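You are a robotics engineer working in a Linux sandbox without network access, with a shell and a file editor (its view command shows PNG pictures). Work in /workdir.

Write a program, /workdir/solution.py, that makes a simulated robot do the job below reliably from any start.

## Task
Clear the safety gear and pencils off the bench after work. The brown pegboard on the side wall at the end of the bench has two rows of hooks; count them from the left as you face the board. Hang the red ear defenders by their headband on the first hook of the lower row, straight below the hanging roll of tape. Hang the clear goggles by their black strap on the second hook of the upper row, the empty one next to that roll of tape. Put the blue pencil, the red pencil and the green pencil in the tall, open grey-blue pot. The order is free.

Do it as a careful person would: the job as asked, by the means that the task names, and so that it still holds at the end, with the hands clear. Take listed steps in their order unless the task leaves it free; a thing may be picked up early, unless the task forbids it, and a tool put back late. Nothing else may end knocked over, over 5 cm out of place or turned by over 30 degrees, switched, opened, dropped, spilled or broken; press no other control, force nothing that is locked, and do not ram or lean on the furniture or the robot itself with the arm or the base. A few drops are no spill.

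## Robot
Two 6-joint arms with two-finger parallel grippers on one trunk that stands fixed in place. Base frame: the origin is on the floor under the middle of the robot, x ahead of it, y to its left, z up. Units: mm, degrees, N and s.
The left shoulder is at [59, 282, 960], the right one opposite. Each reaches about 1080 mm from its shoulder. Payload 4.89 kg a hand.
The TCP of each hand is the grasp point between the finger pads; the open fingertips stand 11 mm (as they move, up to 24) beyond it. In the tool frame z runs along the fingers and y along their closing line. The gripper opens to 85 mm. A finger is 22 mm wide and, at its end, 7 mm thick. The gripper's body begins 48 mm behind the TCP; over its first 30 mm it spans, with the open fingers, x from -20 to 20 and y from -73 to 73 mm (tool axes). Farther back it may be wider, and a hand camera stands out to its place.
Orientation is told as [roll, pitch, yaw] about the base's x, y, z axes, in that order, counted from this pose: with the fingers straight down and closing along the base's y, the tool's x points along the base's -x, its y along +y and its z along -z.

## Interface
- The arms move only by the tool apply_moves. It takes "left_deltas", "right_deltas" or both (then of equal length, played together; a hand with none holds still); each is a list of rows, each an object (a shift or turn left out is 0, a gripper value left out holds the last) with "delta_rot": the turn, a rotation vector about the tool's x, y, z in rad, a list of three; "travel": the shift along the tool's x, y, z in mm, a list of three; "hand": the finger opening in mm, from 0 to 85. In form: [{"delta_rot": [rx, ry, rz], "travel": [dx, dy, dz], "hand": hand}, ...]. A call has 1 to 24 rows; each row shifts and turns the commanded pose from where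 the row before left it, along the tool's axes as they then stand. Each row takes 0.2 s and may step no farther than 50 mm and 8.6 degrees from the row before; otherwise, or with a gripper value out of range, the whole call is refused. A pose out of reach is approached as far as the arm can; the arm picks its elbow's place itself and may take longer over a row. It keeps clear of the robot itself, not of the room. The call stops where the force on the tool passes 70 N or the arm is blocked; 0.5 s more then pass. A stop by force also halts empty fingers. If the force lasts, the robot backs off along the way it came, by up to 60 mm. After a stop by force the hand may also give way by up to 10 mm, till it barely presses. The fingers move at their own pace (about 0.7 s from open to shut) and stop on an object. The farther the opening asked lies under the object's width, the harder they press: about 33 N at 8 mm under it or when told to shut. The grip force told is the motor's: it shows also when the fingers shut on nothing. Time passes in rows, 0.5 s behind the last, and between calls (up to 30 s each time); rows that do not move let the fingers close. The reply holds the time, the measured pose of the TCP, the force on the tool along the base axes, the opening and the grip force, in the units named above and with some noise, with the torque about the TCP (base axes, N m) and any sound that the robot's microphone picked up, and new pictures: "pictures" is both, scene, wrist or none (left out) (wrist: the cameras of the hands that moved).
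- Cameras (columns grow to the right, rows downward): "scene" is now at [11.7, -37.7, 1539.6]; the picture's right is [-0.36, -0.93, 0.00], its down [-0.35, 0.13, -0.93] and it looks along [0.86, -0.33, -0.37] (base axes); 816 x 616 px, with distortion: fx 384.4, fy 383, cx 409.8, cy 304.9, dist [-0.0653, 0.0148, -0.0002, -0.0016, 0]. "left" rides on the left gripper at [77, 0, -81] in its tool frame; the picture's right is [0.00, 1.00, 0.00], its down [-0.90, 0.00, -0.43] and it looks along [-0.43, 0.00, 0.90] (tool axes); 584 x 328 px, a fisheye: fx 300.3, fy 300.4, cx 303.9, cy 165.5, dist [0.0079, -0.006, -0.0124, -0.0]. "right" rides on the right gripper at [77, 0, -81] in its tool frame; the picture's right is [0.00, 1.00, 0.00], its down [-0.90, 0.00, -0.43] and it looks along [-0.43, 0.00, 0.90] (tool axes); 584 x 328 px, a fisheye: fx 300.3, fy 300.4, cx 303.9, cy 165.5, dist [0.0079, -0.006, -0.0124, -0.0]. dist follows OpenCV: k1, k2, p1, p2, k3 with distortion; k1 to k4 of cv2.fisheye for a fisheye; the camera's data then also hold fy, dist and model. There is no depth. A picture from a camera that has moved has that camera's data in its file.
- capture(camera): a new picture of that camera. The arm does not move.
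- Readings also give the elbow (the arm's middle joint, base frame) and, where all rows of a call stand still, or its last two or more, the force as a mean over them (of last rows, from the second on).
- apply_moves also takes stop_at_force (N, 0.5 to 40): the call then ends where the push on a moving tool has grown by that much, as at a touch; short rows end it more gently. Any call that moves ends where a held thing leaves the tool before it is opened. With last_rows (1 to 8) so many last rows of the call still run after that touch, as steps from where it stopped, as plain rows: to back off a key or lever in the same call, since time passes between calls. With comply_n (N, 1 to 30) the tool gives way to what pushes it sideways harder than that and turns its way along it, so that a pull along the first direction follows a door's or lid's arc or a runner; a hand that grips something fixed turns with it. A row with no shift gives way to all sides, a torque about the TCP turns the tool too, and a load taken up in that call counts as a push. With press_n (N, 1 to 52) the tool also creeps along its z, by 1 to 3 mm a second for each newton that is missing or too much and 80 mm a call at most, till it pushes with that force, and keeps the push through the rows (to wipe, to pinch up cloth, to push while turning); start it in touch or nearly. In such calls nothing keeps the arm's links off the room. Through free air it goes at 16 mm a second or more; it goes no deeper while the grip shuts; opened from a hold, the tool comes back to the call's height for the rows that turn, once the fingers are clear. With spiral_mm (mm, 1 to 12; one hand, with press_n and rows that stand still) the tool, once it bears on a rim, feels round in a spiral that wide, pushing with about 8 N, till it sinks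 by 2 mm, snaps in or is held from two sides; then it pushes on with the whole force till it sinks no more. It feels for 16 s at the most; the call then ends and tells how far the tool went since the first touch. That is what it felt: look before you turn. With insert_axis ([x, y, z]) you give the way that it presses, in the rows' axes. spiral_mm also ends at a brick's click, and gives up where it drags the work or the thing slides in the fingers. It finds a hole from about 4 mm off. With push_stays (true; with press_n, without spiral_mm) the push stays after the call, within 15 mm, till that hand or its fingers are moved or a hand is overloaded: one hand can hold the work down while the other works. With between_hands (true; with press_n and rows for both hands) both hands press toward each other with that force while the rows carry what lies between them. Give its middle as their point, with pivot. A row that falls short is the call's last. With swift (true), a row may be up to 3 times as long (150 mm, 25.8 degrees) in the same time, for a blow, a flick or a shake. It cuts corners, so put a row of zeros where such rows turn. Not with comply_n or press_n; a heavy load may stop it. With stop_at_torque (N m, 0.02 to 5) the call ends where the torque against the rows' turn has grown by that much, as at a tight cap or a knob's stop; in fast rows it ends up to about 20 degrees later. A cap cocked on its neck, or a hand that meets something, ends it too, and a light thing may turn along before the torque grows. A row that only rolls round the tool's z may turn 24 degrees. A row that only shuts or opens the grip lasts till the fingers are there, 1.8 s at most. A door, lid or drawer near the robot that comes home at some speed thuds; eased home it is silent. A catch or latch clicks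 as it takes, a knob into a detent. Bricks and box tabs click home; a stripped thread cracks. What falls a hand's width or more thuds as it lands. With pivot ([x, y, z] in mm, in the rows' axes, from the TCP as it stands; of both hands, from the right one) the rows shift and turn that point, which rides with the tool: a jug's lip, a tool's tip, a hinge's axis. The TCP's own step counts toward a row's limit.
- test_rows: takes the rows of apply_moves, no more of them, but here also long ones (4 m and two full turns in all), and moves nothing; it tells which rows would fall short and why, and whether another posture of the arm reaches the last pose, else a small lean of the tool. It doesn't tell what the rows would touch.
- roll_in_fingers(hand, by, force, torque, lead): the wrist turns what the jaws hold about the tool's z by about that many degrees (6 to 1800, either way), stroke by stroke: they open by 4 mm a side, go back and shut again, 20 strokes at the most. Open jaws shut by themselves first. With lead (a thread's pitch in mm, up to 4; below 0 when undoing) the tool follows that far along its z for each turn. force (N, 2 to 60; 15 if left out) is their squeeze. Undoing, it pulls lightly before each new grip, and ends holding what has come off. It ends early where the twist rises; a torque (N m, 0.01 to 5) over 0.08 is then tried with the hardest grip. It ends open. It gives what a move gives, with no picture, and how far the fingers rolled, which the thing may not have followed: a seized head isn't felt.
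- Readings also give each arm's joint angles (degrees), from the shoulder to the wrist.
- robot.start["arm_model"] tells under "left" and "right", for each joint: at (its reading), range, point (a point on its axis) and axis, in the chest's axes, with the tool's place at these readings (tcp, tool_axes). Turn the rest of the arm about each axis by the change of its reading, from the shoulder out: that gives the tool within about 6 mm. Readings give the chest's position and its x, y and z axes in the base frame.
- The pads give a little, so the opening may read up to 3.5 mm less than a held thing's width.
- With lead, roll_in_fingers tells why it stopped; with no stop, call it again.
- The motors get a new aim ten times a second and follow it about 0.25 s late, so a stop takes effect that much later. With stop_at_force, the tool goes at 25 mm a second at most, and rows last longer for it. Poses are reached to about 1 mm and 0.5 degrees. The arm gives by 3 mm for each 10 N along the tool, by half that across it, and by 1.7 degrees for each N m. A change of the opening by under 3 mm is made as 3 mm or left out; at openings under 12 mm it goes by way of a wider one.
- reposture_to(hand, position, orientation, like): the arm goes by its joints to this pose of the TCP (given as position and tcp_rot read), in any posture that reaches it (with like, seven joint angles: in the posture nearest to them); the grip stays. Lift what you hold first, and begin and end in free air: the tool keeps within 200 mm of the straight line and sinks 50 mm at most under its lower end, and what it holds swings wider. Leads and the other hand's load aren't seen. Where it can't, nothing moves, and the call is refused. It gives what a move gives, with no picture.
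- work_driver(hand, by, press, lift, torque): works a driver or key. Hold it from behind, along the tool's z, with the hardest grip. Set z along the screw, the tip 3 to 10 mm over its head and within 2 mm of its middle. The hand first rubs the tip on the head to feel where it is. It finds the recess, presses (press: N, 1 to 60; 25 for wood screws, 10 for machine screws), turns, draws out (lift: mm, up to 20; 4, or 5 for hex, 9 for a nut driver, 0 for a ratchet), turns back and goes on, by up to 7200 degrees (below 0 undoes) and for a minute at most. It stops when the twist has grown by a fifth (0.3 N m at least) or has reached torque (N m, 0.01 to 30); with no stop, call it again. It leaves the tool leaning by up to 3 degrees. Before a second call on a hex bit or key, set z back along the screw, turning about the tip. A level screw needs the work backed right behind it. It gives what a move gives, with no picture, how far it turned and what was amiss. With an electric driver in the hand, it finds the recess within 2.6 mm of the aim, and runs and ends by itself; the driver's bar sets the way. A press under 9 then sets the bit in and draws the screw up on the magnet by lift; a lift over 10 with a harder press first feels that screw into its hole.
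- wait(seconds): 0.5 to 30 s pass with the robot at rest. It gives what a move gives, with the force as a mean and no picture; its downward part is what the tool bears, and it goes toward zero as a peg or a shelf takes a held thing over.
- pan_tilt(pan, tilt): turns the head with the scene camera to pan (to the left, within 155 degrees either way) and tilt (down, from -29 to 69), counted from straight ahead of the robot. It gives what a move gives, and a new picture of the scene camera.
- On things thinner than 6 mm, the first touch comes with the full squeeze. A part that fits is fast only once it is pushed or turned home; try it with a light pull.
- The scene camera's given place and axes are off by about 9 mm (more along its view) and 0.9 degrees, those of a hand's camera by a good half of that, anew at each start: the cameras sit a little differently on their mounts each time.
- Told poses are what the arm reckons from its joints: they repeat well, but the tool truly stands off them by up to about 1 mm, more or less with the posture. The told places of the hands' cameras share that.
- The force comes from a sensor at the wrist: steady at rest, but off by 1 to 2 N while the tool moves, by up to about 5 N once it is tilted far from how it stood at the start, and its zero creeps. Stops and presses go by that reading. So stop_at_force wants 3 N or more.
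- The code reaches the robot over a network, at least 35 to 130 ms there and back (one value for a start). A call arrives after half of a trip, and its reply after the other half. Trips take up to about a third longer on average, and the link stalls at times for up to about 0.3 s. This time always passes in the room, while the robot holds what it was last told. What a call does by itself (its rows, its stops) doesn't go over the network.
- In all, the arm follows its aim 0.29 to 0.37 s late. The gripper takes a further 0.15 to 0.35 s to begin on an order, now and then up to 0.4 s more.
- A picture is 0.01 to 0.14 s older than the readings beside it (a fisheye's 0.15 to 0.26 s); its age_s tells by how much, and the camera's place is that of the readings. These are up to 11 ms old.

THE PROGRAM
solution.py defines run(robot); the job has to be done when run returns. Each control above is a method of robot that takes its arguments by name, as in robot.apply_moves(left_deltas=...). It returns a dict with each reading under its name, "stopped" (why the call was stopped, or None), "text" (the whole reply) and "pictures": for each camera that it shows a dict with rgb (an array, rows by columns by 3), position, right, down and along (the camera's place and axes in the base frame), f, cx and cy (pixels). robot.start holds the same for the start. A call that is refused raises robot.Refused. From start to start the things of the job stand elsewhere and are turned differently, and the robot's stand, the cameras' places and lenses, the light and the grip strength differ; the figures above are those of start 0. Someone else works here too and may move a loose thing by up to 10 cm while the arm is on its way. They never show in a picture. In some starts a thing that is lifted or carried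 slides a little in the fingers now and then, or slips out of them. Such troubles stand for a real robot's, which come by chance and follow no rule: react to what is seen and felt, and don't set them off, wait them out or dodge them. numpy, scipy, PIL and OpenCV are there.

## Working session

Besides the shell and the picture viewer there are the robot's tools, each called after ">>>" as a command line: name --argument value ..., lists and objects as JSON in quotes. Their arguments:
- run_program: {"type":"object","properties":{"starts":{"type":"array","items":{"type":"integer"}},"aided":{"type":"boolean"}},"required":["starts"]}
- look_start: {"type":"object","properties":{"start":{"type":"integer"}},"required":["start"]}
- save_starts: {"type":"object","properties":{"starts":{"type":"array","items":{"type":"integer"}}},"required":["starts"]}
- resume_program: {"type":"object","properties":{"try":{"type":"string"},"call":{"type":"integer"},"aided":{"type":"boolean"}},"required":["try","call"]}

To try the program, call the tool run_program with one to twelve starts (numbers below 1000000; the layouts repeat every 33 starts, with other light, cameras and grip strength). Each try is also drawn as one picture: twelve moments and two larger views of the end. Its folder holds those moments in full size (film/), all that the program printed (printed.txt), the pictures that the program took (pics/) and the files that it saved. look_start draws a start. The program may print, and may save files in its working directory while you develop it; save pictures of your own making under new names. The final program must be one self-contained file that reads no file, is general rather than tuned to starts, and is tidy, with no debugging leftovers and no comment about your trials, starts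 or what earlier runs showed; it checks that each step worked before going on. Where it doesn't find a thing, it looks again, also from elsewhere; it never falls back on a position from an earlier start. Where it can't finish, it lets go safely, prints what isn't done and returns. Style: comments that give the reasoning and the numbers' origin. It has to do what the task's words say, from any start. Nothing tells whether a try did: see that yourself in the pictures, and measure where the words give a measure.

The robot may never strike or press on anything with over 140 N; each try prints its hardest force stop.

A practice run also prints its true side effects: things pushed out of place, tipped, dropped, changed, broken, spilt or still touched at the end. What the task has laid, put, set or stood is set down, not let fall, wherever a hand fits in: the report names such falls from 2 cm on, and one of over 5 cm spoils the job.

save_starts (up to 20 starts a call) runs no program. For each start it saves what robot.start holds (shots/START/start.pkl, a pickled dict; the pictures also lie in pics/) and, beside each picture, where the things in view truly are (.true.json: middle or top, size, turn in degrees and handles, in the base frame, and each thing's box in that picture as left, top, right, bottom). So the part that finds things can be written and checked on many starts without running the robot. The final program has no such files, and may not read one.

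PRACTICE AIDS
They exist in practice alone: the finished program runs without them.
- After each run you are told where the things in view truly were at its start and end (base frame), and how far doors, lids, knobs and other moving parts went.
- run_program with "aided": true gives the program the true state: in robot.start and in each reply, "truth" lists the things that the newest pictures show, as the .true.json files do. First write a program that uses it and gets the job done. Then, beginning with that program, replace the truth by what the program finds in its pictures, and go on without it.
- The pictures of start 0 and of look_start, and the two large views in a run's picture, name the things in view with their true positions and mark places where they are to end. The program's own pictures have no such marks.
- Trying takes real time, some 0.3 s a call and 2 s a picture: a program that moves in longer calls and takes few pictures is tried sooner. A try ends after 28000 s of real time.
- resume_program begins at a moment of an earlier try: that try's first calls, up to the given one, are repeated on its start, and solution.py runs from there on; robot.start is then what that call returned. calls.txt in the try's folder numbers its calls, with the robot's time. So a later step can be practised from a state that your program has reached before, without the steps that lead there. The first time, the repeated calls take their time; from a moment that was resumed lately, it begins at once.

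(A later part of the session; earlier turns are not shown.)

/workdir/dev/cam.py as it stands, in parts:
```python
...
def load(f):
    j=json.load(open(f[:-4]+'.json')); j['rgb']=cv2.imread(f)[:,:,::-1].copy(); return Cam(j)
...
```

```bash
cd /workdir; cat solution.py; cat dev/t4.py; cat tab.py; python tab.py; nproc; cat shots/0/pics/000_scene.true.json | head -c 5000
```

```text
import numpy as np, cv2
from scipy.spatial.transform import Rotation as Rot
R0=np.diag([-1.,1,-1])
def unit(v):
    v=np.asarray(v,float); return v/np.linalg.norm(v)
def rot(axis,deg): return Rot.from_rotvec(unit(axis)*np.radians(deg)).as_matrix()
def from_rpy(rpy): return Rot.from_euler('xyz',rpy,degrees=True).as_matrix()@R0
def to_rpy(R): return Rot.from_matrix(R@R0.T).as_euler('xyz',degrees=True)
def frame(z,x):
    z=unit(z); x=np.asarray(x,float); x=unit(x-z*(x@z)); return np.column_stack([x,np.cross(z,x),z])
CAM_P=np.array([77.,0,-81]); CAM_R=np.array([[0,1,0],[-.9026,0,-.4305],[-.4305,0,.9026]]).T
def look_pose(eye,target,up):
    """tool pose with camera at eye looking at target; tool x roughly along up"""
    a=unit(np.asarray(target,float)-eye); d=-unit(np.asarray(up,float)-a*(np.asarray(up,float)@a)); r=np.cross(d,a)
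    R=np.column_stack([r,d,a])@CAM_R.T
    R=Rot.from_matrix(R).as_matrix()
    return np.asarray(eye,float)-R@CAM_P,R
class Kin:
    def __init__(s,start,side):
        m=start['arm_model'][side]; k=[0,1,3,4,5,6]
        c=np.array(start['chest position'])
        s.at=np.array(m['at'])[k]; s.rng=np.array(m['range'])[k]
        s.pt=np.array(m['point'])[k]+c; s.ax=np.array([unit(a) for a in np.array(m['axis'])[k]])
        s.tcp=np.array(m['tcp'])+c; s.R=Rot.from_matrix(np.array(m['tool_axes']).T).as_matrix()
    def fk(s,q):
        R=np.eye(3); t=np.zeros(3); P=[];A=[]
        for i in range(6):
            P.append(R@s.pt[i]+t); A.append(R@s.ax[i])
            Ri=cv2.Rodrigues(s.ax[i]*np.radians(q[i]-s.at[i]))[0]
            t=t+R@(s.pt[i]-Ri@s.pt[i]); R=R@Ri
        return R@s.tcp+t,R@s.R,np.array(P),np.array(A)
    def ik(s,p,R,q):
        q=np.array(q,float)
        for it in range(60):
            pp,RR,P,A=s.fk(q)
            e=np.r_[p-pp,200*cv2.Rodrigues(R@RR.T)[0].ravel()]
            if np.linalg.norm(e)<.1: return q
            J=np.vstack([np.cross(A,pp-P).T,200*A.T])
            dq=np.degrees(np.linalg.solve(J.T@J+25*np.eye(6),J.T@e))
            q+=dq*min(1,15/np.abs(dq).max())
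        return None
class Arm:
    def __init__(s,robot,side):
        s.robot=robot; s.side=side; s.kin=Kin(robot.start,side); s.read(robot.start)
    def read(s,r):
        s.r=r; s.p=np.array(r[s.side+'_position']); s.R=from_rpy(r[s.side+'_tcp_rot']); s.q=np.array(r[s.side+'_joint angles'])[[0,1,3,4,5,6]]
        s.f=np.array(r[s.side+'_wrist_force']); s.w=r[s.side+'_grip_width']; s.m=np.array(r[s.side+'_moment'])
    def go(s,p,R=None,hand=None,step=40,turn=8,pictures=None,**kw):
        R=s.R if R is None else R; p=np.asarray(p,float)
        rv=Rot.from_matrix(s.R.T@R).as_rotvec()
        n=max(1,int(np.ceil(max(np.linalg.norm(p-s.p)/step,np.degrees(np.linalg.norm(rv))/turn))))
        rows=[]
        for i in range(n):
            Ri=s.R@Rot.from_rotvec(rv*i/n).as_matrix()
            row={'travel':(Ri.T@(p-s.p)/n).tolist(),'delta_rot':(rv/n).tolist()}
            if hand is not None: row['hand']=hand
            rows.append(row)
        for i in range(0,n,24):
            k=dict(kw)
            if pictures and i+24>=n: k['pictures']=pictures
            r=s.robot.apply_moves(**{s.side+'_deltas':rows[i:i+24]},**k); s.read(r)
            if r['stopped']: print('stopped',r['stopped']); break
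        if np.linalg.norm(s.p-p)>3: print('short',s.side,np.round(s.p-p),s.q)
        return r
    def grip(s,w,**kw):
        r=s.robot.apply_moves(**{s.side+'_deltas':[{'hand':w}]},**kw); s.read(r); print('grip',s.w,r[s.side+'_finger_force'],s.f,s.m); return r

def run(robot):
    import pickle
    A=Arm(robot,'right'); L=Arm(robot,'left'); D={}
    hk=np.array([t['top'] for t in robot.start['truth'] if 'top second' in t['name']][0])
    def keep(key,r,side):
        D.setdefault(key,[]).append({k:v for k,v in r.items() if k not in('pictures','text')}|{'pictures':{side:r['pictures'][side]}})
    def look(key,A,eye,d,up,hand):
        eye=np.array(eye,float)
        p,R=look_pose(eye,eye+d,up)
        A.go(p,R,hand=hand); r=robot.apply_moves(**{A.side+'_deltas':[{},{},{}]},pictures='wrist'); A.read(r); keep(key,r,A.side)
    def az(a,e): return np.array([np.cos(np.radians(a))*np.cos(np.radians(e)),np.sin(np.radians(a))*np.cos(np.radians(e)),np.sin(np.radians(e))])
    for x,y in((600,-240),(560,-420)): look('calR',A,(x,y,1250),az(0,-85),(-1,0,0),85)
    for x,y in((600,240),(560,420)): look('calL',L,(x,y,1250),az(0,-85),(-1,0,0),85)
    d=az(0,-52); up=az(0,38)
    for i,y in enumerate((-500,-410,-320,-230,-140,-50)): look('right',A,np.array((500,y,1300))+up*35*(-1)**i,d,(-1,0,0),0)
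    A.go((480,-350,1250),R0,hand=85)
    for e in ((380,-380,1480),(450,-390,1560),(530,-390,1490)): look('far',A,e,az(-60,10),(0,0,-1),85)
    for key,h in(('low',hk+[177.8,0,-210]),('up',hk+[0,0,-7])):
        for a,e in(((-76,0),(-58,25),(-40,0)) if key=='low' else ((-76,12),(-58,28),(-40,8))): look(key,A,h-220*az(a,e),az(a,e+6),(0,0,-1),85)
    A.go((450,-450,1400),look_pose(np.zeros(3),az(-50,0),(0,0,-1))[1])
    A.go((400,-450,1100),R0)
    keep('board',robot.pan_tilt(pan=-45,tilt=3),'scene')
    for i,y in enumerate((460,370,280,190,100,10,-80)): look('left',L,np.array((500,y,1300))+up*35*(-1)**i,d,(-1,0,0),0)
    L.go((450,450,1250),R0)
    keep('bench',robot.pan_tilt(pan=0,tilt=40),'scene')
    pickle.dump(D,open('data.pkl','wb'))
exec(open('/workdir/dev/env.py').read())
def yawof(P): return np.degrees(np.arctan2(P.R[1,0],P.R[0,0]))
wrap=lambda a:(a+180)%360-180
for path in sys.argv[1:]:
    s=int(path.split('start')[1]); V,M=dataset(path); T=truth(s); get=lambda n:[t for t in T if n in t['name']]
    t0=time.time(); out=f'{s}: '
    b=find_board(V['far']); tp=find_tape(V['far'],b); hk=np.array(get('top second')[0]['top'])+[0,-50,-7]
    for key,H,lo,hi,tr in(('low',Hook((-10.5,10.5)),(-15,0,-280),(15,0,-90),hk+[177.8,0,-203.2]),('up',Hook((0,)),(90,0,15),(270,0,60),hk)):
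        s1=H.find(V['far'],b,tp+lo,tp+hi,2); e1=H.pose.p-tr; c=b.inverse()(H.pose.p)
        s2=H.find(V[key],b,c-[14,6,14],c+[14,6,14],2); out+=f'{key} {s1:.2f} {e1.round(0)} {s2:.2f} {(H.pose.p-tr).round(1)} '
    print(out,round(time.time()-t0,1)); t0=time.time(); out='    '
    for G,n,ap in((ear_defenders(),'ear',88),(goggles(),'gogg',78)):
        sc=G.find(V['right'],850,(520,-680),(980,100)); t=get(n)[0]
        out+=f"{n} {np.round(sc,2)} {(G.pose([-ap,0,0])-t['centre'])[:2].round(1)} {wrap(yawof(G.pose)-t['yaw']-90):.1f}/{wrap(yawof(G.pose)-t['yaw']+90):.1f} "
    print(out,round(time.time()-t0,1)); t0=time.time(); out='    '
    f,sc=Pot().find(V['left'][2:],850,(560,-400),(950,450)); out+=f"pot {sc:.2f} {(f-get('pot')[0]['centre'])[:2].round(1)} "
    f2,sc=Pot().find(V['bench'],850,f-130,f+130); out+=f"scene {sc:.2f} {(f2-f)[:2].round(1)} {time.time()-t0:.1f} "
    for c in('red','green','blue'):
        P=Pencil(c); sc=P.find(V['left'],850,(540,-250),(950,520)); P.pose,sh=P.refit(V['left']); w=P.point_outward(V['left']); m=P.pose([87.5,0,0])
        t=min(get('pencil'),key=lambda t:np.linalg.norm(m-t['centre'])); out+=f"\n       {c} {sc:.2f} {sh:.2f} {(P.pose.R.T@(m-t['centre']))[:2].round(1)} {wrap(yawof(P.pose)-t['yaw']):.1f} {np.round(w,2)}"
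    print(out,round(time.time()-t0,1))
import json,glob,pickle
for s in range(33):
    T={}
    for c in ['scene','left','right']:
        for t in json.load(open(f'shots/{s}/pics/000_{c}.true.json'))['things']:
            T[(t['name'],tuple(t.get('centre',t.get('top'))))]=t
    st=pickle.load(open(f'shots/{s}/start.pkl','rb'))
    print('---',s,st['head pan, tilt'],st['left_position'],st['right_position'],st['chest position'])
    for k in sorted(T):
        t=T[k]
        print('   ',k[0],k[1],t['size'],t['yaw'],t.get('tilt'),t.get('foot_top_z'),t.get('handles',''))
--- 0 [-21.1, 22.0] [512.9, 282.0, 1229.7] [513.1, -282.8, 1229.4] [0.0, -0.1, 959.9]
    blue brush pot (846.0, 50.0, 920.0) [100.0, 100.0, 140.0] 164.0 0 [850.0, 990.0] 
    ear defenders (750.0, -370.0, 891.0) [126.0, 191.0, 82.0] 90.0 0 [850.0, 932.0] [[660.0, -370.0, 867.0]]
    porcelain mill jar (750.0, 404.0, 895.0) [128.0, 90.0, 90.0] 90.0 0 [850.0, 940.0] 
    safety goggles (809.0, -153.0, 887.0) [164.0, 159.0, 76.0] 88.0 1 [849.0, 926.0] 
    top second tool board hook (551.0, -778.0, 1656.0) [6.0, 38.0] -180.0 None None 
    worn pencil (699.0, 232.0, 854.0) [175.0, 8.0, 7.0] 151.0 0 [850.0, 857.0] 
    worn pencil (702.0, 79.0, 854.0) [175.0, 8.0, 7.0] -70.0 0 [850.0, 857.0] 
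    worn pencil (817.0, 230.0, 854.0) [175.0, 8.0, 7.0] 100.0 0 [850.0, 857.0] 
--- 1 [-22.6, 26.3] [512.5, 281.8, 1230.0] [512.6, -282.7, 1230.0] [0.1, -0.0, 960.0]
    blue brush pot (777.0, 17.0, 920.0) [100.0, 100.0, 140.0] -107.0 0 [850.0, 990.0] 
    ear defenders (685.0, -391.0, 891.0) [126.0, 191.0, 82.0] 14.0 0 [850.0, 932.0] [[663.0, -304.0, 867.0]]
    porcelain mill jar (700.0, 404.0, 895.0) [128.0, 90.0, 90.0] 90.0 0 [850.0, 940.0] 
    safety goggles (710.0, -180.0, 887.0) [164.0, 159.0, 76.0] 90.0 1 [849.0, 926.0] 
    top second tool board hook (501.0, -778.0, 1656.0) [6.0, 38.0] -180.0 None None 
    worn pencil (596.0, 34.0, 854.0) [175.0, 8.0, 7.0] 77.0 0 [850.0, 857.0] 
    worn pencil (630.0, 239.0, 854.0) [175.0, 8.0, 7.0] 174.0 0 [850.0, 857.0] 
    worn pencil (746.0, -69.0, 854.0) [175.0, 8.0, 7.0] 179.0 0 [850.0, 857.0] 
--- 2 [-22.9, 23.5] [512.8, 281.9, 1229.0] [513.0, -282.6, 1229.4] [0.2, -0.1, 960.0]
    blue brush pot (803.0, 22.0, 920.0) [100.0, 100.0, 140.0] 90.0 0 [850.0, 990.0] 
    ear defenders (700.0, -370.0, 891.0) [126.0, 191.0, 82.0] 90.0 0 [850.0, 932.0] [[610.0, -370.0, 867.0]]
    porcelain mill jar (700.0, 404.0, 895.0) [128.0, 90.0, 90.0] 90.0 0 [850.0, 940.0] 
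    safety goggles (638.0, -187.0, 887.0) [164.0, 159.0, 76.0] 15.0 1 [849.0, 926.0] 
    top second tool board hook (501.0, -778.0, 1656.0) [6.0, 38.0] -180.0 None None 
    worn pencil (668.0, 242.0, 854.0) [175.0, 8.0, 7.0] 166.0 0 [850.0, 857.0] 
    worn pencil (700.0, 41.0, 854.0) [175.0, 8.0, 7.0] -97.0 0 [850.0, 857.0] 
    worn pencil (734.0, 183.0, 854.0) [175.0, 8.0, 7.0] 179.0 0 [850.0, 857.0] 
--- 3 [-22.2, 24.6] [512.6, 282.1, 1229.8] [512.3, -281.8, 1229.1] [-0.1, 0.1, 959.9]
    blue brush pot (798.0, -27.0, 920.0) [100.0, 100.0, 140.0] -169.0 0 [850.0, 990.0] 
    ear defenders (700.0, -370.0, 891.0) [126.0, 191.0, 82.0] 90.0 0 [850.0, 932.0] [[610.0, -370.0, 867.0]]
    porcelain mill jar (700.0, 404.0, 895.0) [128.0, 90.0, 90.0] 90.0 0 [850.0, 940.0] 
    safety goggles (710.0, -180.0, 887.0) [164.0, 159.0, 76.0] 90.0 1 [849.0, 926.0] 
    top second tool board hook (501.0, -778.0, 1656.0) [6.0, 38.0] -180.0 None None 
    worn pencil (629.0, 166.0, 854.0) [175.0, 8.0, 7.0] 87.0 0 [850.0, 857.0] 
    worn pencil (686.0, 131.0, 854.0) [175.0, 8.0, 7.0] 73.0 0 [850.0, 857.0] 
    worn pencil (749.0, 160.0, 854.0) [175.0, 8.0, 7.0] 86.0 0 [850.0, 857.0] 
--- 4 [-22.5, 27.0] [512.8, 282.3, 1229.5] [513.3, -281.9, 1229.6] [0.1, 0.1, 959.9]
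    blue brush pot (780.0, 0.0, 920.0) [100.0, 100.0, 140.0] 90.0 0 [850.0, 990.0] 
    ear defenders (700.0, -370.0, 891.0) [126.0, 191.0, 82.0] 90.0 0 [850.0, 932.0] [[610.0, -370.0, 867.0]]
    porcelain mill jar (700.0, 404.0, 895.0) [128.0, 90.0, 90.0] 90.0 0 [850.0, 940.0] 
    safety goggles (647.0, -160.0, 887.0) [164.0, 159.0, 76.0] 8.0 1 [849.0, 926.0] 
    top second tool board hook (501.0, -778.0, 1656.0) [6.0, 38.0] -180.0 None None 
    worn pencil (620.0, 50.0, 854.0) [175.0, 8.0, 7.0] 90.0 0 [850.0, 857.0] 
    worn pencil (683.0, 117.0, 854.0) [175.0, 8.0, 7.0] 72.0 0 [850.0, 857.0] 
    worn pencil (714.0, 253.0, 854.0) [175.0, 8.0, 7.0] 167.0 0 [850.0, 857.0] 
--- 5 [-20.5, 25.7] [512.7, 281.9, 1229.4] [512.9, -282.2, 1229.5] [0.0, 0.0, 959.8]
    blue brush pot (833.0, 44.0, 920.0) [100.0, 100.0, 140.0] 178.0 0 [850.0, 990.0] 
    ear defenders (723.0, -398.0, 891.0) [126.0, 191.0, 82.0] 121.0 0 [850.0, 932.0] [[646.0, -444.0, 867.0]]
    porcelain mill jar (750.0, 404.0, 895.0) [128.0, 90.0, 90.0] 90.0 0 [850.0, 940.0] 
    safety goggles (788.0, -172.0, 887.0) [164.0, 159.0, 76.0] -103.0 1 [849.0, 926.0] 
    top second tool board hook (551.0, -778.0, 1656.0) [6.0, 38.0] -180.0 None None 
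    worn pencil (688.0, 186.0, 854.0) [175.0, 8.0, 7.0] -164.0 0 [850.0, 857.0] 
    worn pencil (720.0, 50.0, 854.0) [175.0, 8.0, 7.0] 90.0 0 [850.0, 857.0] 
    worn pencil (811.0, 209.0, 854.0) [175.0, 8.0, 7.0] 93.0 0 [850.0, 857.0] 
--- 6 [-20.1, 25.6] [513.1, 282.6, 1230.2] [512.9, -282.5, 1228.8] [-0.1, -0.0, 960.0]
    blue brush pot (839.0, 31.0, 920.0) [100.0, 100.0, 140.0] 71.0 0 [850.0, 990.0] 
    ear defenders (750.0, -370.0, 891.0) [126.0, 191.0, 82.0] 90.0 0 [850.0, 932.0] [[660.0, -370.0, 867.0]]
    porcelain mill jar (750.0, 404.0, 895.0) [128.0, 90.0, 90.0] 90.0 0 [850.0, 940.0] 
    safety goggles (739.0, -154.0, 887.0) [164.0, 159.0, 76.0] -82.0 1 [849.0, 926.0] 
    top second tool board hook (551.0, -778.0, 1656.0) [6.0, 38.0] -180.0 None None 
    worn pencil (661.0, 187.0, 854.0) [175.0, 8.0, 7.0] -109.0 0 [850.0, 857.0] 
    worn pencil (743.0, 98.0, 854.0) [175.0, 8.0, 7.0] 84.0 0 [850.0, 857.0] 
    worn pencil (795.0, 269.0, 854.0) [175.0, 8.0, 7.0] -171.0 0 [850.0, 857.0] 
--- 7 [-21.9, 21.5] [512.7, 282.2, 1230.0] [513.1, -282.6, 1229.5] [-0.1, -0.0, 959.9]
    blue brush pot (780.0, 0.0, 920.0) [100.0, 100.0, 140.0] 90.0 0 [850.0, 990.0] 
    ear defenders (663.0, -363.0, 891.0) [126.0, 191.0, 82.0] 82.0 0 [850.0, 932.0] [[574.0, -350.0, 867.0]]
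    porcelain mill jar (700.0, 404.0, 895.0) [128.0, 90.0, 90.0] 90.0 0 [850.0, 940.0] 
    safety goggles (751.0, -164.0, 887.0) [164.0, 159.0, 76.0] -105.0 1 [849.0, 926.0] 
    top second tool board hook (501.0, -778.0, 1656.0) [6.0, 38.0] -180.0 None None 
    worn pencil (620.0, 50.0, 854.0) [175.0, 8.0, 7.0] 90.0 0 [850.0, 857.0] 
    worn pencil (674.0, 179.0, 854.0) [175.0, 8.0, 7.0] -168.0 0 [850.0, 857.0] 
    worn pencil (676.0, 36.0, 854.0) [175.0, 8.0, 7.0] 104.0 0 [850.0, 857.0] 
--- 8 [-21.8, 23.2] [512.8, 282.1, 1229.8] [513.0, -282.2, 1229.8] [0.1, -0.1, 959.8]
    blue brush pot (840.0, 42.0, 920.0) [100.0, 100.0, 140.0] 138.0 0 [850.0, 990.0] 
    ear defenders (750.0, -370.0, 891.0) [126.0, 191.0, 82.0] 90.0 0 [850.0, 932.0] [[660.0, -370.0, 867.0]]
    porcelain mill jar (750.0, 404.0, 895.0) [128.0, 90.0, 90.0] 90.0 0 [850.0, 940.0] 
    safety goggles (790.0, -200.0, 887.0) [164.0, 159.0, 76.0] 173.0 1 [849.0, 926.0] 
    top second tool board hook (551.0, -778.0, 1656.0) [6.0, 38.0] -180.0 None None 
    worn pencil (641.0, 150.0, 854.0) [175.0, 8.0, 7.0] 73.0 0 [850.0, 857.0] 
    worn pencil (713.0, 68.0, 854.0) [175.0, 8.0, 7.0] 77.0 0 [850.0, 857.0] 
    worn pencil (761.0, 244.0, 854.0) [175.0, 8.0, 7.0] 35.0 0 [850.0, 857.0] 
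--- 9 [-23.2, 26.4] [512.6, 282.3, 1230.3] [512.6, -282.0, 1229.7] [0.0, 0.1, 960.1]
    blue brush pot (757.0, -37.0, 920.0) [100.0, 100.0, 140.0] -32.0 0 [850.0, 990.0] 
    bottom left tool board hook (678.0, -828.0, 1453.0) [6.0, 38.0] -180.0 None None 
    ear defenders (700.0, -420.0, 891.0) [126.0, 191.0, 82.0] 90.0 0 [850.0, 932.0] [[610.0, -420.0, 867.0]]
< truncated lines 211-270 >
...57.0] 
    worn pencil (787.0, 167.0, 854.0) [175.0, 8.0, 7.0] 167.0 0 [850.0, 857.0] 
--- 16 [-18.2, 25.4] [512.7, 282.9, 1229.7] [512.9, -281.8, 1229.6] [0.1, 0.1, 960.0]
    blue brush pot (697.0, 212.0, 920.0) [100.0, 100.0, 140.0] 75.0 0 [850.0, 990.0] 
    ear defenders (667.0, -407.0, 891.0) [126.0, 191.0, 82.0] 74.0 0 [850.0, 932.0] [[581.0, -382.0, 867.0]]
    porcelain mill jar (700.0, 404.0, 895.0) [128.0, 90.0, 90.0] 90.0 0 [850.0, 940.0] 
    safety goggles (702.0, -190.0, 887.0) [164.0, 159.0, 76.0] -165.0 1 [849.0, 926.0] 
    top second tool board hook (501.0, -778.0, 1656.0) [6.0, 38.0] -180.0 None None 
    worn pencil (588.0, 304.0, 854.0) [175.0, 8.0, 7.0] -78.0 0 [850.0, 857.0] 
    worn pencil (590.0, 43.0, 854.0) [175.0, 8.0, 7.0] 99.0 0 [850.0, 857.0] 
    worn pencil (763.0, 111.0, 854.0) [175.0, 8.0, 7.0] -180.0 0 [850.0, 857.0] 
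--- 17 [-20.7, 25.8] [512.9, 281.9, 1230.1] [513.2, -282.0, 1229.7] [-0.2, 0.0, 960.0]
    blue brush pot (803.0, 13.0, 920.0) [100.0, 100.0, 140.0] 166.0 0 [850.0, 990.0] 
    ear defenders (700.0, -370.0, 891.0) [126.0, 191.0, 82.0] 90.0 0 [850.0, 932.0] [[610.0, -370.0, 867.0]]
    porcelain mill jar (700.0, 404.0, 895.0) [128.0, 90.0, 90.0] 90.0 0 [850.0, 940.0] 
    safety goggles (710.0, -180.0, 887.0) [164.0, 159.0, 76.0] 90.0 1 [849.0, 926.0] 
    top second tool board hook (501.0, -778.0, 1656.0) [6.0, 38.0] -180.0 None None 
    worn pencil (637.0, 89.0, 854.0) [175.0, 8.0, 7.0] -77.0 0 [850.0, 857.0] 
    worn pencil (698.0, 10.0, 854.0) [175.0, 8.0, 7.0] -81.0 0 [850.0, 857.0] 
    worn pencil (719.0, 217.0, 854.0) [175.0, 8.0, 7.0] -168.0 0 [850.0, 857.0] 
--- 18 [-19.3, 24.4] [512.6, 281.2, 1229.7] [512.6, -282.2, 1229.2] [-0.1, -0.1, 960.0]
    blue brush pot (824.0, 84.0, 920.0) [100.0, 100.0, 140.0] 13.0 0 [850.0, 990.0] 
    ear defenders (750.0, -370.0, 891.0) [126.0, 191.0, 82.0] 90.0 0 [850.0, 932.0] [[660.0, -370.0, 867.0]]
    porcelain mill jar (750.0, 404.0, 895.0) [128.0, 90.0, 90.0] 90.0 0 [850.0, 940.0] 
    safety goggles (790.0, -186.0, 887.0) [164.0, 159.0, 76.0] -167.0 1 [849.0, 926.0] 
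    top second tool board hook (551.0, -778.0, 1656.0) [6.0, 38.0] -180.0 None None 
    worn pencil (647.0, 173.0, 854.0) [175.0, 8.0, 7.0] -112.0 0 [850.0, 857.0] 
    worn pencil (714.0, 305.0, 854.0) [175.0, 8.0, 7.0] 5.0 0 [850.0, 857.0] 
    worn pencil (728.0, 114.0, 854.0) [175.0, 8.0, 7.0] 87.0 0 [850.0, 857.0] 
--- 19 [-19.4, 28.4] [512.7, 282.0, 1229.0] [513.1, -282.5, 1229.0] [-0.0, -0.1, 959.9]
    blue brush pot (856.0, 41.0, 920.0) [100.0, 100.0, 140.0] -180.0 0 [850.0, 990.0] 
    ear defenders (750.0, -370.0, 891.0) [126.0, 191.0, 82.0] 90.0 0 [850.0, 932.0] [[660.0, -370.0, 867.0]]
    porcelain mill jar (750.0, 404.0, 895.0) [128.0, 90.0, 90.0] 90.0 0 [850.0, 940.0] 
    safety goggles (704.0, -182.0, 887.0) [164.0, 159.0, 76.0] -163.0 1 [849.0, 926.0] 
    top second tool board hook (551.0, -778.0, 1656.0) [6.0, 38.0] -180.0 None None 
    worn pencil (698.0, -10.0, 854.0) [175.0, 8.0, 7.0] 35.0 0 [850.0, 857.0] 
    worn pencil (751.0, 260.0, 854.0) [175.0, 8.0, 7.0] 19.0 0 [850.0, 857.0] 
    worn pencil (759.0, 183.0, 854.0) [175.0, 8.0, 7.0] -163.0 0 [850.0, 857.0] 
--- 20 [-21.7, 25.3] [512.5, 282.1, 1229.0] [512.9, -281.9, 1230.1] [-0.1, -0.1, 960.2]
    blue brush pot (780.0, 0.0, 920.0) [100.0, 100.0, 140.0] 90.0 0 [850.0, 990.0] 
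    ear defenders (700.0, -370.0, 891.0) [126.0, 191.0, 82.0] 90.0 0 [850.0, 932.0] [[610.0, -370.0, 867.0]]
    porcelain mill jar (700.0, 404.0, 895.0) [128.0, 90.0, 90.0] 90.0 0 [850.0, 940.0] 
    safety goggles (736.0, -181.0, 887.0) [164.0, 159.0, 76.0] -98.0 1 [849.0, 926.0] 
    top second tool board hook (501.0, -778.0, 1656.0) [6.0, 38.0] -180.0 None None 
    worn pencil (597.0, 39.0, 854.0) [175.0, 8.0, 7.0] 91.0 0 [850.0, 857.0] 
    worn pencil (733.0, 131.0, 854.0) [175.0, 8.0, 7.0] 131.0 0 [850.0, 857.0] 
    worn pencil (819.0, 208.0, 854.0) [175.0, 8.0, 7.0] 96.0 0 [850.0, 857.0] 
--- 21 [-22.7, 27.7] [513.0, 281.6, 1228.8] [513.2, -281.8, 1229.0] [-0.0, 0.1, 959.9]
    blue brush pot (719.0, -29.0, 920.0) [100.0, 100.0, 140.0] -77.0 0 [850.0, 990.0] 
    ear defenders (693.0, -434.0, 891.0) [126.0, 191.0, 82.0] 112.0 0 [850.0, 932.0] [[610.0, -467.0, 867.0]]
    porcelain mill jar (700.0, 354.0, 895.0) [128.0, 90.0, 90.0] 90.0 0 [850.0, 940.0] 
    safety goggles (641.0, -224.0, 887.0) [164.0, 159.0, 76.0] 7.0 1 [849.0, 926.0] 
    top second tool board hook (501.0, -828.0, 1656.0) [6.0, 38.0] -180.0 None None 
    worn pencil (620.0, 0.0, 854.0) [175.0, 8.0, 7.0] 90.0 0 [850.0, 857.0] 
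    worn pencil (682.0, 140.0, 854.0) [175.0, 8.0, 7.0] 84.0 0 [850.0, 857.0] 
    worn pencil (750.0, 140.0, 854.0) [175.0, 8.0, 7.0] 90.0 0 [850.0, 857.0] 
--- 22 [-22.2, 27.7] [513.3, 281.8, 1229.4] [512.6, -282.2, 1229.0] [-0.1, -0.2, 960.1]
    blue brush pot (764.0, 32.0, 920.0) [100.0, 100.0, 140.0] -89.0 0 [850.0, 990.0] 
    ear defenders (700.0, -370.0, 891.0) [126.0, 191.0, 82.0] 90.0 0 [850.0, 932.0] [[610.0, -370.0, 867.0]]
    porcelain mill jar (700.0, 404.0, 895.0) [128.0, 90.0, 90.0] 90.0 0 [850.0, 940.0] 
    safety goggles (695.0, -166.0, 887.0) [164.0, 159.0, 76.0] 96.0 1 [849.0, 926.0] 
    top second tool board hook (501.0, -778.0, 1656.0) [6.0, 38.0] -180.0 None None 
    worn pencil (620.0, 50.0, 854.0) [175.0, 8.0, 7.0] 90.0 0 [850.0, 857.0] 
    worn pencil (683.0, 178.0, 854.0) [175.0, 8.0, 7.0] -65.0 0 [850.0, 857.0] 
    worn pencil (762.0, 224.0, 854.0) [175.0, 8.0, 7.0] -98.0 0 [850.0, 857.0] 
--- 23 [-19.6, 22.8] [513.0, 282.1, 1229.6] [512.7, -282.4, 1229.4] [0.2, -0.1, 959.8]
    blue brush pot (780.0, 0.0, 920.0) [100.0, 100.0, 140.0] 90.0 0 [850.0, 990.0] 
    ear defenders (700.0, -370.0, 891.0) [126.0, 191.0, 82.0] 90.0 0 [850.0, 932.0] [[610.0, -370.0, 867.0]]
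    porcelain mill jar (700.0, 404.0, 895.0) [128.0, 90.0, 90.0] 90.0 0 [850.0, 940.0] 
    safety goggles (642.0, -185.0, 887.0) [164.0, 159.0, 76.0] -11.0 1 [849.0, 926.0] 
    top second tool board hook (501.0, -778.0, 1656.0) [6.0, 38.0] -180.0 None None 
    worn pencil (618.0, 101.0, 854.0) [175.0, 8.0, 7.0] 78.0 0 [850.0, 857.0] 
    worn pencil (670.0, 50.0, 854.0) [175.0, 8.0, 7.0] 90.0 0 [850.0, 857.0] 
    worn pencil (799.0, 161.0, 854.0) [175.0, 8.0, 7.0] -69.0 0 [850.0, 857.0] 
--- 24 [-20.5, 26.8] [512.9, 281.8, 1229.0] [512.9, -281.9, 1229.6] [0.1, -0.2, 960.0]
    blue brush pot (759.0, 52.0, 920.0) [100.0, 100.0, 140.0] 91.0 0 [850.0, 990.0] 
    ear defenders (700.0, -370.0, 891.0) [126.0, 191.0, 82.0] 90.0 0 [850.0, 932.0] [[610.0, -370.0, 867.0]]
    porcelain mill jar (700.0, 404.0, 895.0) [128.0, 90.0, 90.0] 90.0 0 [850.0, 940.0] 
    safety goggles (691.0, -177.0, 887.0) [164.0, 159.0, 76.0] -34.0 1 [849.0, 926.0] 
    top second tool board hook (501.0, -778.0, 1656.0) [6.0, 38.0] -180.0 None None 
    worn pencil (615.0, 232.0, 854.0) [175.0, 8.0, 7.0] 57.0 0 [850.0, 857.0] 
    worn pencil (649.0, 54.0, 854.0) [175.0, 8.0, 7.0] -108.0 0 [850.0, 857.0] 
    worn pencil (761.0, 237.0, 854.0) [175.0, 8.0, 7.0] -35.0 0 [850.0, 857.0] 
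--- 25 [-27.7, 25.2] [512.9, 282.0, 1230.1] [512.7, -282.0, 1230.0] [0.0, -0.0, 960.1]
    blue brush pot (849.0, 38.0, 920.0) [100.0, 100.0, 140.0] -178.0 0 [850.0, 990.0] 
    ear defenders (750.0, -370.0, 891.0) [126.0, 191.0, 82.0] 90.0 0 [850.0, 932.0] [[660.0, -370.0, 867.0]]
    porcelain mill jar (750.0, 404.0, 895.0) [128.0, 90.0, 90.0] 90.0 0 [850.0, 940.0] 
    safety goggles (820.0, -194.0, 887.0) [164.0, 159.0, 76.0] 92.0 1 [849.0, 926.0] 
    top second tool board hook (551.0, -778.0, 1656.0) [6.0, 38.0] -180.0 None None 
    worn pencil (649.0, -80.0, 854.0) [175.0, 8.0, 7.0] 99.0 0 [850.0, 857.0] 
    worn pencil (720.0, 50.0, 854.0) [175.0, 8.0, 7.0] 90.0 0 [850.0, 857.0] 
    worn pencil (754.0, 77.0, 854.0) [175.0, 8.0, 7.0] -97.0 0 [850.0, 857.0] 
--- 26 [-19.5, 22.9] [512.7, 282.2, 1230.4] [512.9, -282.1, 1229.2] [-0.0, -0.0, 960.2]
    blue brush pot (771.0, -17.0, 920.0) [100.0, 100.0, 140.0] 0.0 0 [850.0, 990.0] 
    ear defenders (720.0, -384.0, 891.0) [126.0, 191.0, 82.0] -1.0 0 [850.0, 932.0] [[721.0, -294.0, 867.0]]
    porcelain mill jar (700.0, 404.0, 895.0) [128.0, 90.0, 90.0] 90.0 0 [850.0, 940.0] 
    safety goggles (710.0, -180.0, 887.0) [164.0, 159.0, 76.0] 90.0 1 [849.0, 926.0] 
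    top second tool board hook (501.0, -778.0, 1656.0) [6.0, 38.0] -180.0 None None 
    worn pencil (643.0, 20.0, 854.0) [175.0, 8.0, 7.0] -91.0 0 [850.0, 857.0] 
    worn pencil (654.0, 215.0, 854.0) [175.0, 8.0, 7.0] 91.0 0 [850.0, 857.0] 
    worn pencil (743.0, 216.0, 854.0) [175.0, 8.0, 7.0] 115.0 0 [850.0, 857.0] 
--- 27 [-18.0, 27.2] [512.6, 281.9, 1229.2] [512.9, -282.2, 1229.2] [0.1, -0.0, 959.9]
    blue brush pot (763.0, -28.0, 920.0) [100.0, 100.0, 140.0] -176.0 0 [850.0, 990.0] 
    ear defenders (682.0, -356.0, 891.0) [126.0, 191.0, 82.0] 78.0 0 [850.0, 932.0] [[594.0, -337.0, 867.0]]
    porcelain mill jar (700.0, 404.0, 895.0) [128.0, 90.0, 90.0] 90.0 0 [850.0, 940.0] 
    safety goggles (710.0, -180.0, 887.0) [164.0, 159.0, 76.0] 90.0 1 [849.0, 926.0] 
    top second tool board hook (501.0, -778.0, 1656.0) [6.0, 38.0] -180.0 None None 
    worn pencil (616.0, 14.0, 854.0) [175.0, 8.0, 7.0] 117.0 0 [850.0, 857.0] 
    worn pencil (799.0, 384.0, 854.0) [175.0, 8.0, 7.0] 91.0 0 [850.0, 857.0] 
    worn pencil (803.0, 76.0, 854.0) [175.0, 8.0, 7.0] -4.0 0 [850.0, 857.0] 
--- 28 [-21.0, 26.5] [512.7, 281.9, 1229.6] [512.8, -282.1, 1229.7] [-0.2, 0.0, 960.1]
    blue brush pot (771.0, 74.0, 920.0) [100.0, 100.0, 140.0] 89.0 0 [850.0, 990.0] 
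    ear defenders (714.0, -388.0, 891.0) [126.0, 191.0, 82.0] 15.0 0 [850.0, 932.0] [[691.0, -301.0, 867.0]]
    porcelain mill jar (700.0, 404.0, 895.0) [128.0, 90.0, 90.0] 90.0 0 [850.0, 940.0] 
    safety goggles (675.0, -155.0, 887.0) [164.0, 159.0, 76.0] 105.0 1 [849.0, 926.0] 
    top second tool board hook (501.0, -778.0, 1656.0) [6.0, 38.0] -180.0 None None 
    worn pencil (589.0, 134.0, 854.0) [175.0, 8.0, 7.0] -106.0 0 [850.0, 857.0] 
    worn pencil (670.0, 50.0, 854.0) [175.0, 8.0, 7.0] 90.0 0 [850.0, 857.0] 
    worn pencil (734.0, 277.0, 854.0) [175.0, 8.0, 7.0] 151.0 0 [850.0, 857.0] 
--- 29 [-21.9, 26.3] [512.8, 281.9, 1229.9] [512.9, -282.3, 1229.4] [0.1, 0.1, 960.2]
    blue brush pot (778.0, -8.0, 920.0) [100.0, 100.0, 140.0] 143.0 0 [850.0, 990.0] 
    ear defenders (700.0, -370.0, 891.0) [126.0, 191.0, 82.0] 90.0 0 [850.0, 932.0] [[610.0, -370.0, 867.0]]
    porcelain mill jar (700.0, 404.0, 895.0) [128.0, 90.0, 90.0] 90.0 0 [850.0, 940.0] 
    safety goggles (771.0, -178.0, 887.0) [164.0, 159.0, 76.0] 2.0 1 [849.0, 926.0] 
    top second tool board hook (501.0, -778.0, 1656.0) [6.0, 38.0] -180.0 None None 
    worn pencil (610.0, 139.0, 854.0) [175.0, 8.0, 7.0] -108.0 0 [850.0, 857.0] 
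    worn pencil (633.0, 275.0, 854.0) [175.0, 8.0, 7.0] -174.0 0 [850.0, 857.0] 
    worn pencil (695.0, 158.0, 854.0) [175.0, 8.0, 7.0] -69.0 0 [850.0, 857.0] 
--- 30 [-24.3, 24.8] [512.9, 282.1, 1230.0] [513.1, -281.9, 1229.3] [0.1, -0.0, 960.0]
    blue brush pot (780.0, -109.0, 920.0) [100.0, 100.0, 140.0] 18.0 0 [850.0, 990.0] 
    bottom left tool board hook (678.0, -878.0, 1453.0) [6.0, 38.0] -180.0 None None 
    ear defenders (700.0, -470.0, 891.0) [126.0, 191.0, 82.0] 90.0 0 [850.0, 932.0] [[610.0, -470.0, 867.0]]
    open ended tube (679.0, 430.0, 862.0) [118.0, 36.0, 25.0] 0.0 0 [850.0, 875.0] 
    porcelain mill jar (700.0, 304.0, 895.0) [128.0, 90.0, 90.0] 90.0 0 [850.0, 940.0] 
    safety goggles (710.0, -280.0, 887.0) [164.0, 159.0, 76.0] 90.0 1 [849.0, 926.0] 
    top second tool board hook (501.0, -878.0, 1656.0) [6.0, 38.0] -180.0 None None 
    worn pencil (621.0, 20.0, 854.0) [175.0, 8.0, 7.0] -81.0 0 [850.0, 857.0] 
    worn pencil (729.0, 136.0, 854.0) [175.0, 8.0, 7.0] -105.0 0 [850.0, 857.0] 
    worn pencil (812.0, 216.0, 854.0) [175.0, 8.0, 7.0] -78.0 0 [850.0, 857.0] 
--- 31 [-21.6, 25.4] [512.9, 282.1, 1229.9] [513.0, -281.7, 1229.6] [-0.1, -0.2, 960.0]
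    blue brush pot (801.0, 7.0, 920.0) [100.0, 100.0, 140.0] -101.0 0 [850.0, 990.0] 
    ear defenders (722.0, -394.0, 891.0) [126.0, 191.0, 82.0] -178.0 0 [850.0, 932.0] [[725.0, -484.0, 867.0]]
    porcelain mill jar (700.0, 404.0, 895.0) [128.0, 90.0, 90.0] 90.0 0 [850.0, 940.0] 
    safety goggles (662.0, -159.0, 887.0) [164.0, 159.0, 76.0] 86.0 1 [849.0, 926.0] 
    top second tool board hook (500.0, -778.0, 1656.0) [6.0, 38.0] -180.0 None None 
    worn pencil (608.0, 18.0, 854.0) [175.0, 8.0, 7.0] -125.0 0 [850.0, 857.0] 
    worn pencil (617.0, 233.0, 854.0) [175.0, 8.0, 7.0] -103.0 0 [850.0, 857.0] 
    worn pencil (715.0, 181.0, 854.0) [175.0, 8.0, 7.0] 108.0 0 [850.0, 857.0] 
--- 32 [-20.1, 28.5] [512.5, 282.2, 1229.7] [512.8, -282.5, 1229.0] [-0.2, -0.1, 960.1]
    blue brush pot (762.0, 20.0, 920.0) [100.0, 100.0, 140.0] -37.0 0 [850.0, 990.0] 
    ear defenders (700.0, -370.0, 891.0) [126.0, 191.0, 82.0] 90.0 0 [850.0, 932.0] [[610.0, -370.0, 867.0]]
    porcelain mill jar (700.0, 404.0, 895.0) [128.0, 90.0, 90.0] 90.0 0 [850.0, 940.0] 
    safety goggles (710.0, -180.0, 887.0) [164.0, 159.0, 76.0] 90.0 1 [849.0, 926.0] 
    top second tool board hook (501.0, -778.0, 1656.0) [6.0, 38.0] -180.0 None None 
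    worn pencil (605.0, 16.0, 854.0) [175.0, 8.0, 7.0] 71.0 0 [850.0, 857.0] 
    worn pencil (665.0, 278.0, 854.0) [175.0, 8.0, 7.0] 153.0 0 [850.0, 857.0] 
    worn pencil (670.0, 50.0, 854.0) [175.0, 8.0, 7.0] 90.0 0 [850.0, 857.0] 
2
{"time_s": 0.0, "things": [{"name": "ear defenders", "centre": [750.0, -370.0, 891.0], "size": [126.0, 191.0, 82.0], "yaw": 90.0, "tilt": 0, "foot_top_z": [850.0, 932.0], "handles": [[660.0, -370.0, 867.0]], "box": [393, 393, 454, 460]}, {"name": "safety goggles", "centre": [809.0, -153.0, 887.0], "size": [164.0, 159.0, 76.0], "yaw": 88.0, "tilt": 1, "foot_top_z": [849.0, 926.0], "box": [302, 398, 370, 464]}, {"name": "top second tool board hook", "top": [551.0, -778.0, 1656.0], "size": [6.0, 38.0], "yaw": -180.0}, {"name": "worn pencil", "centre": [702.0, 79.0, 854.0], "size": [175.0, 8.0, 7.0], "yaw": -70.0, "tilt": 0, "foot_top_z": [850.0, 857.0], "box": [193, 476, 276, 523]}, {"name": "blue brush pot", "centre": [846.0, 50.0, 920.0], "size": [100.0, 100.0, 140.0], "yaw": 164.0, "tilt": 0, "foot_top_z": [850.0, 990.0], "box": [220, 390, 273, 464]}, {"name": "worn pencil", "centre": [699.0, 232.0, 854.0], "size": [175.0, 8.0, 7.0], "yaw": 151.0, "tilt": 0, "foot_top_z": [850.0, 857.0], "box": [123, 481, 189, 558]}, {"name": "worn pencil", "centre": [817.0, 230.0, 854.0], "size": [175.0, 8.0, 7.0], "yaw": 100.0, "tilt": 0, "foot_top_z": [850.0, 857.0], "box": [126, 457, 212, 492]}, {"name": "porcelain mill jar", "centre": [750.0, 404.0, 895.0], "size": [128.0, 90.0, 90.0], "yaw": 90.0, "tilt": 0, "foot_top_z": [850.0, 940.0], "box": [6, 472, 108, 540]}]}
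```

View /workdir/start0/pics/000_scene.png

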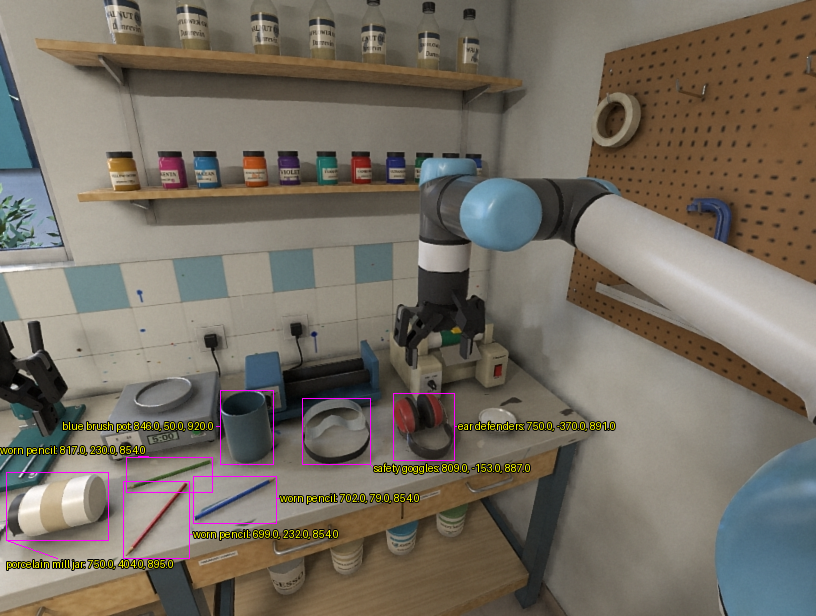

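```bash
cd /workdir; ls runs/005_start0 runs/005_start0/pics | head -100; cat dev/sheet.py; python - <<'E'
import pickle
s=pickle.load(open('shots/0/start.pkl','rb'))
import json
print(json.dumps(s['arm_model']['right']))
print([k for k in s])
E
```

```text
runs/005_start0:
calls.txt
film
film.png
pics
printed.txt
solution.py

runs/005_start0/pics:
000_left.json
000_left.png
000_right.json
000_right.png
000_scene.json
000_scene.png
002_right.json
002_right.png
004_right.json
004_right.png
007_right.json
007_right.png
009_right.json
009_right.png
013_right.json
013_right.png
016_right.json
016_right.png
019_right.json
019_right.png
022_right.json
022_right.png
024_right.json
024_right.png
027_right.json
027_right.png
031_right.json
031_right.png
034_right.json
034_right.png
036_right.json
036_right.png
039_right.json
039_right.png
041_right.json
041_right.png
044_right.json
044_right.png
046_right.json
046_right.png
049_right.json
049_right.png
051_right.json
051_right.png
055_scene.json
055_scene.png
057_left.json
057_left.png
059_left.json
059_left.png
062_left.json
062_left.png
064_left.json
064_left.png
067_left.json
067_left.png
import sys,cv2,numpy as np
out,cols,scale=sys.argv[1],int(sys.argv[2]),float(sys.argv[3])
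ims=[]
for f in sys.argv[4:]:
    im=cv2.imread(f); im=cv2.resize(im,None,fx=scale,fy=scale,interpolation=cv2.INTER_CUBIC if scale>1 else cv2.INTER_AREA)
    cv2.putText(im,'/'.join(f.split('/')[-3::2]),(4,14),0,.45,(0,255,255),1); ims.append(im)
h=max(i.shape[0] for i in ims); w=max(i.shape[1] for i in ims)
ims=[cv2.copyMakeBorder(i,0,h-i.shape[0],0,w-i.shape[1],0) for i in ims]
while len(ims)%cols: ims.append(ims[0]*0)
cv2.imwrite(out,np.vstack([np.hstack(ims[i:i+cols]) for i in range(0,len(ims),cols)]))
{"at": [0.47, -3.77, 0.0, 80.9, 77.13, 90.14, 0.6], "range": [[-170.0, 170.0], [-95.0, 112.0], [0.0, 0.0], [2.0, 164.0], [-66.0, 273.0], [-170.0, 170.0], [-175.0, 175.0]], "point": [[60.0, -420.0, 0.0], [58.9, -282.0, 0.0], [58.9, -282.0, 0.0], [32.0, -413.2, 424.1], [414.2, -410.1, 511.4], [413.1, -283.1, 511.4], [513.1, -282.5, 411.4]], "axis": [[0.0, 0.0, 1.0], [-0.0083, 1.0, 0.0], [0.0, 0.0, 0.0], [-0.0083, 1.0, 0.0], [0.0083, -1.0, 0.0], [-1.0, -0.0083, 0.0], [0.0, -0.0025, -1.0]], "slides": [false, false, false, false, false, false, false], "tcp": [513.1, -282.9, 269.3], "tool_axes": [[-1.0, 0.0021, 0.0], [0.0021, 1.0, -0.0025], [0.0, -0.0025, -1.0]]}
['stopped', 'text', 'clock', 'left_position', 'left_tcp_rot', 'left_wrist_force', 'left_moment', 'left_grip_width', 'left_finger_force', 'left_joint angles', 'left_elbow', 'right_position', 'right_tcp_rot', 'right_wrist_force', 'right_moment', 'right_grip_width', 'right_finger_force', 'right_joint angles', 'right_elbow', 'chest position', 'chest axes', 'head pan, tilt', 'pictures', 'arm_model']
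```

```bash
cd /workdir; p=runs/005_start0/pics; python dev/sheet.py pics/s.png 3 1 $p/002_right.png $p/004_right.png $p/007_right.png $p/009_right.png $p/013_right.png $p/016_right.png $p/019_right.png $p/022_right.png $p/024_right.png $p/034_right.png $p/041_right.png $p/049_right.png
```

```text
(no output)
```

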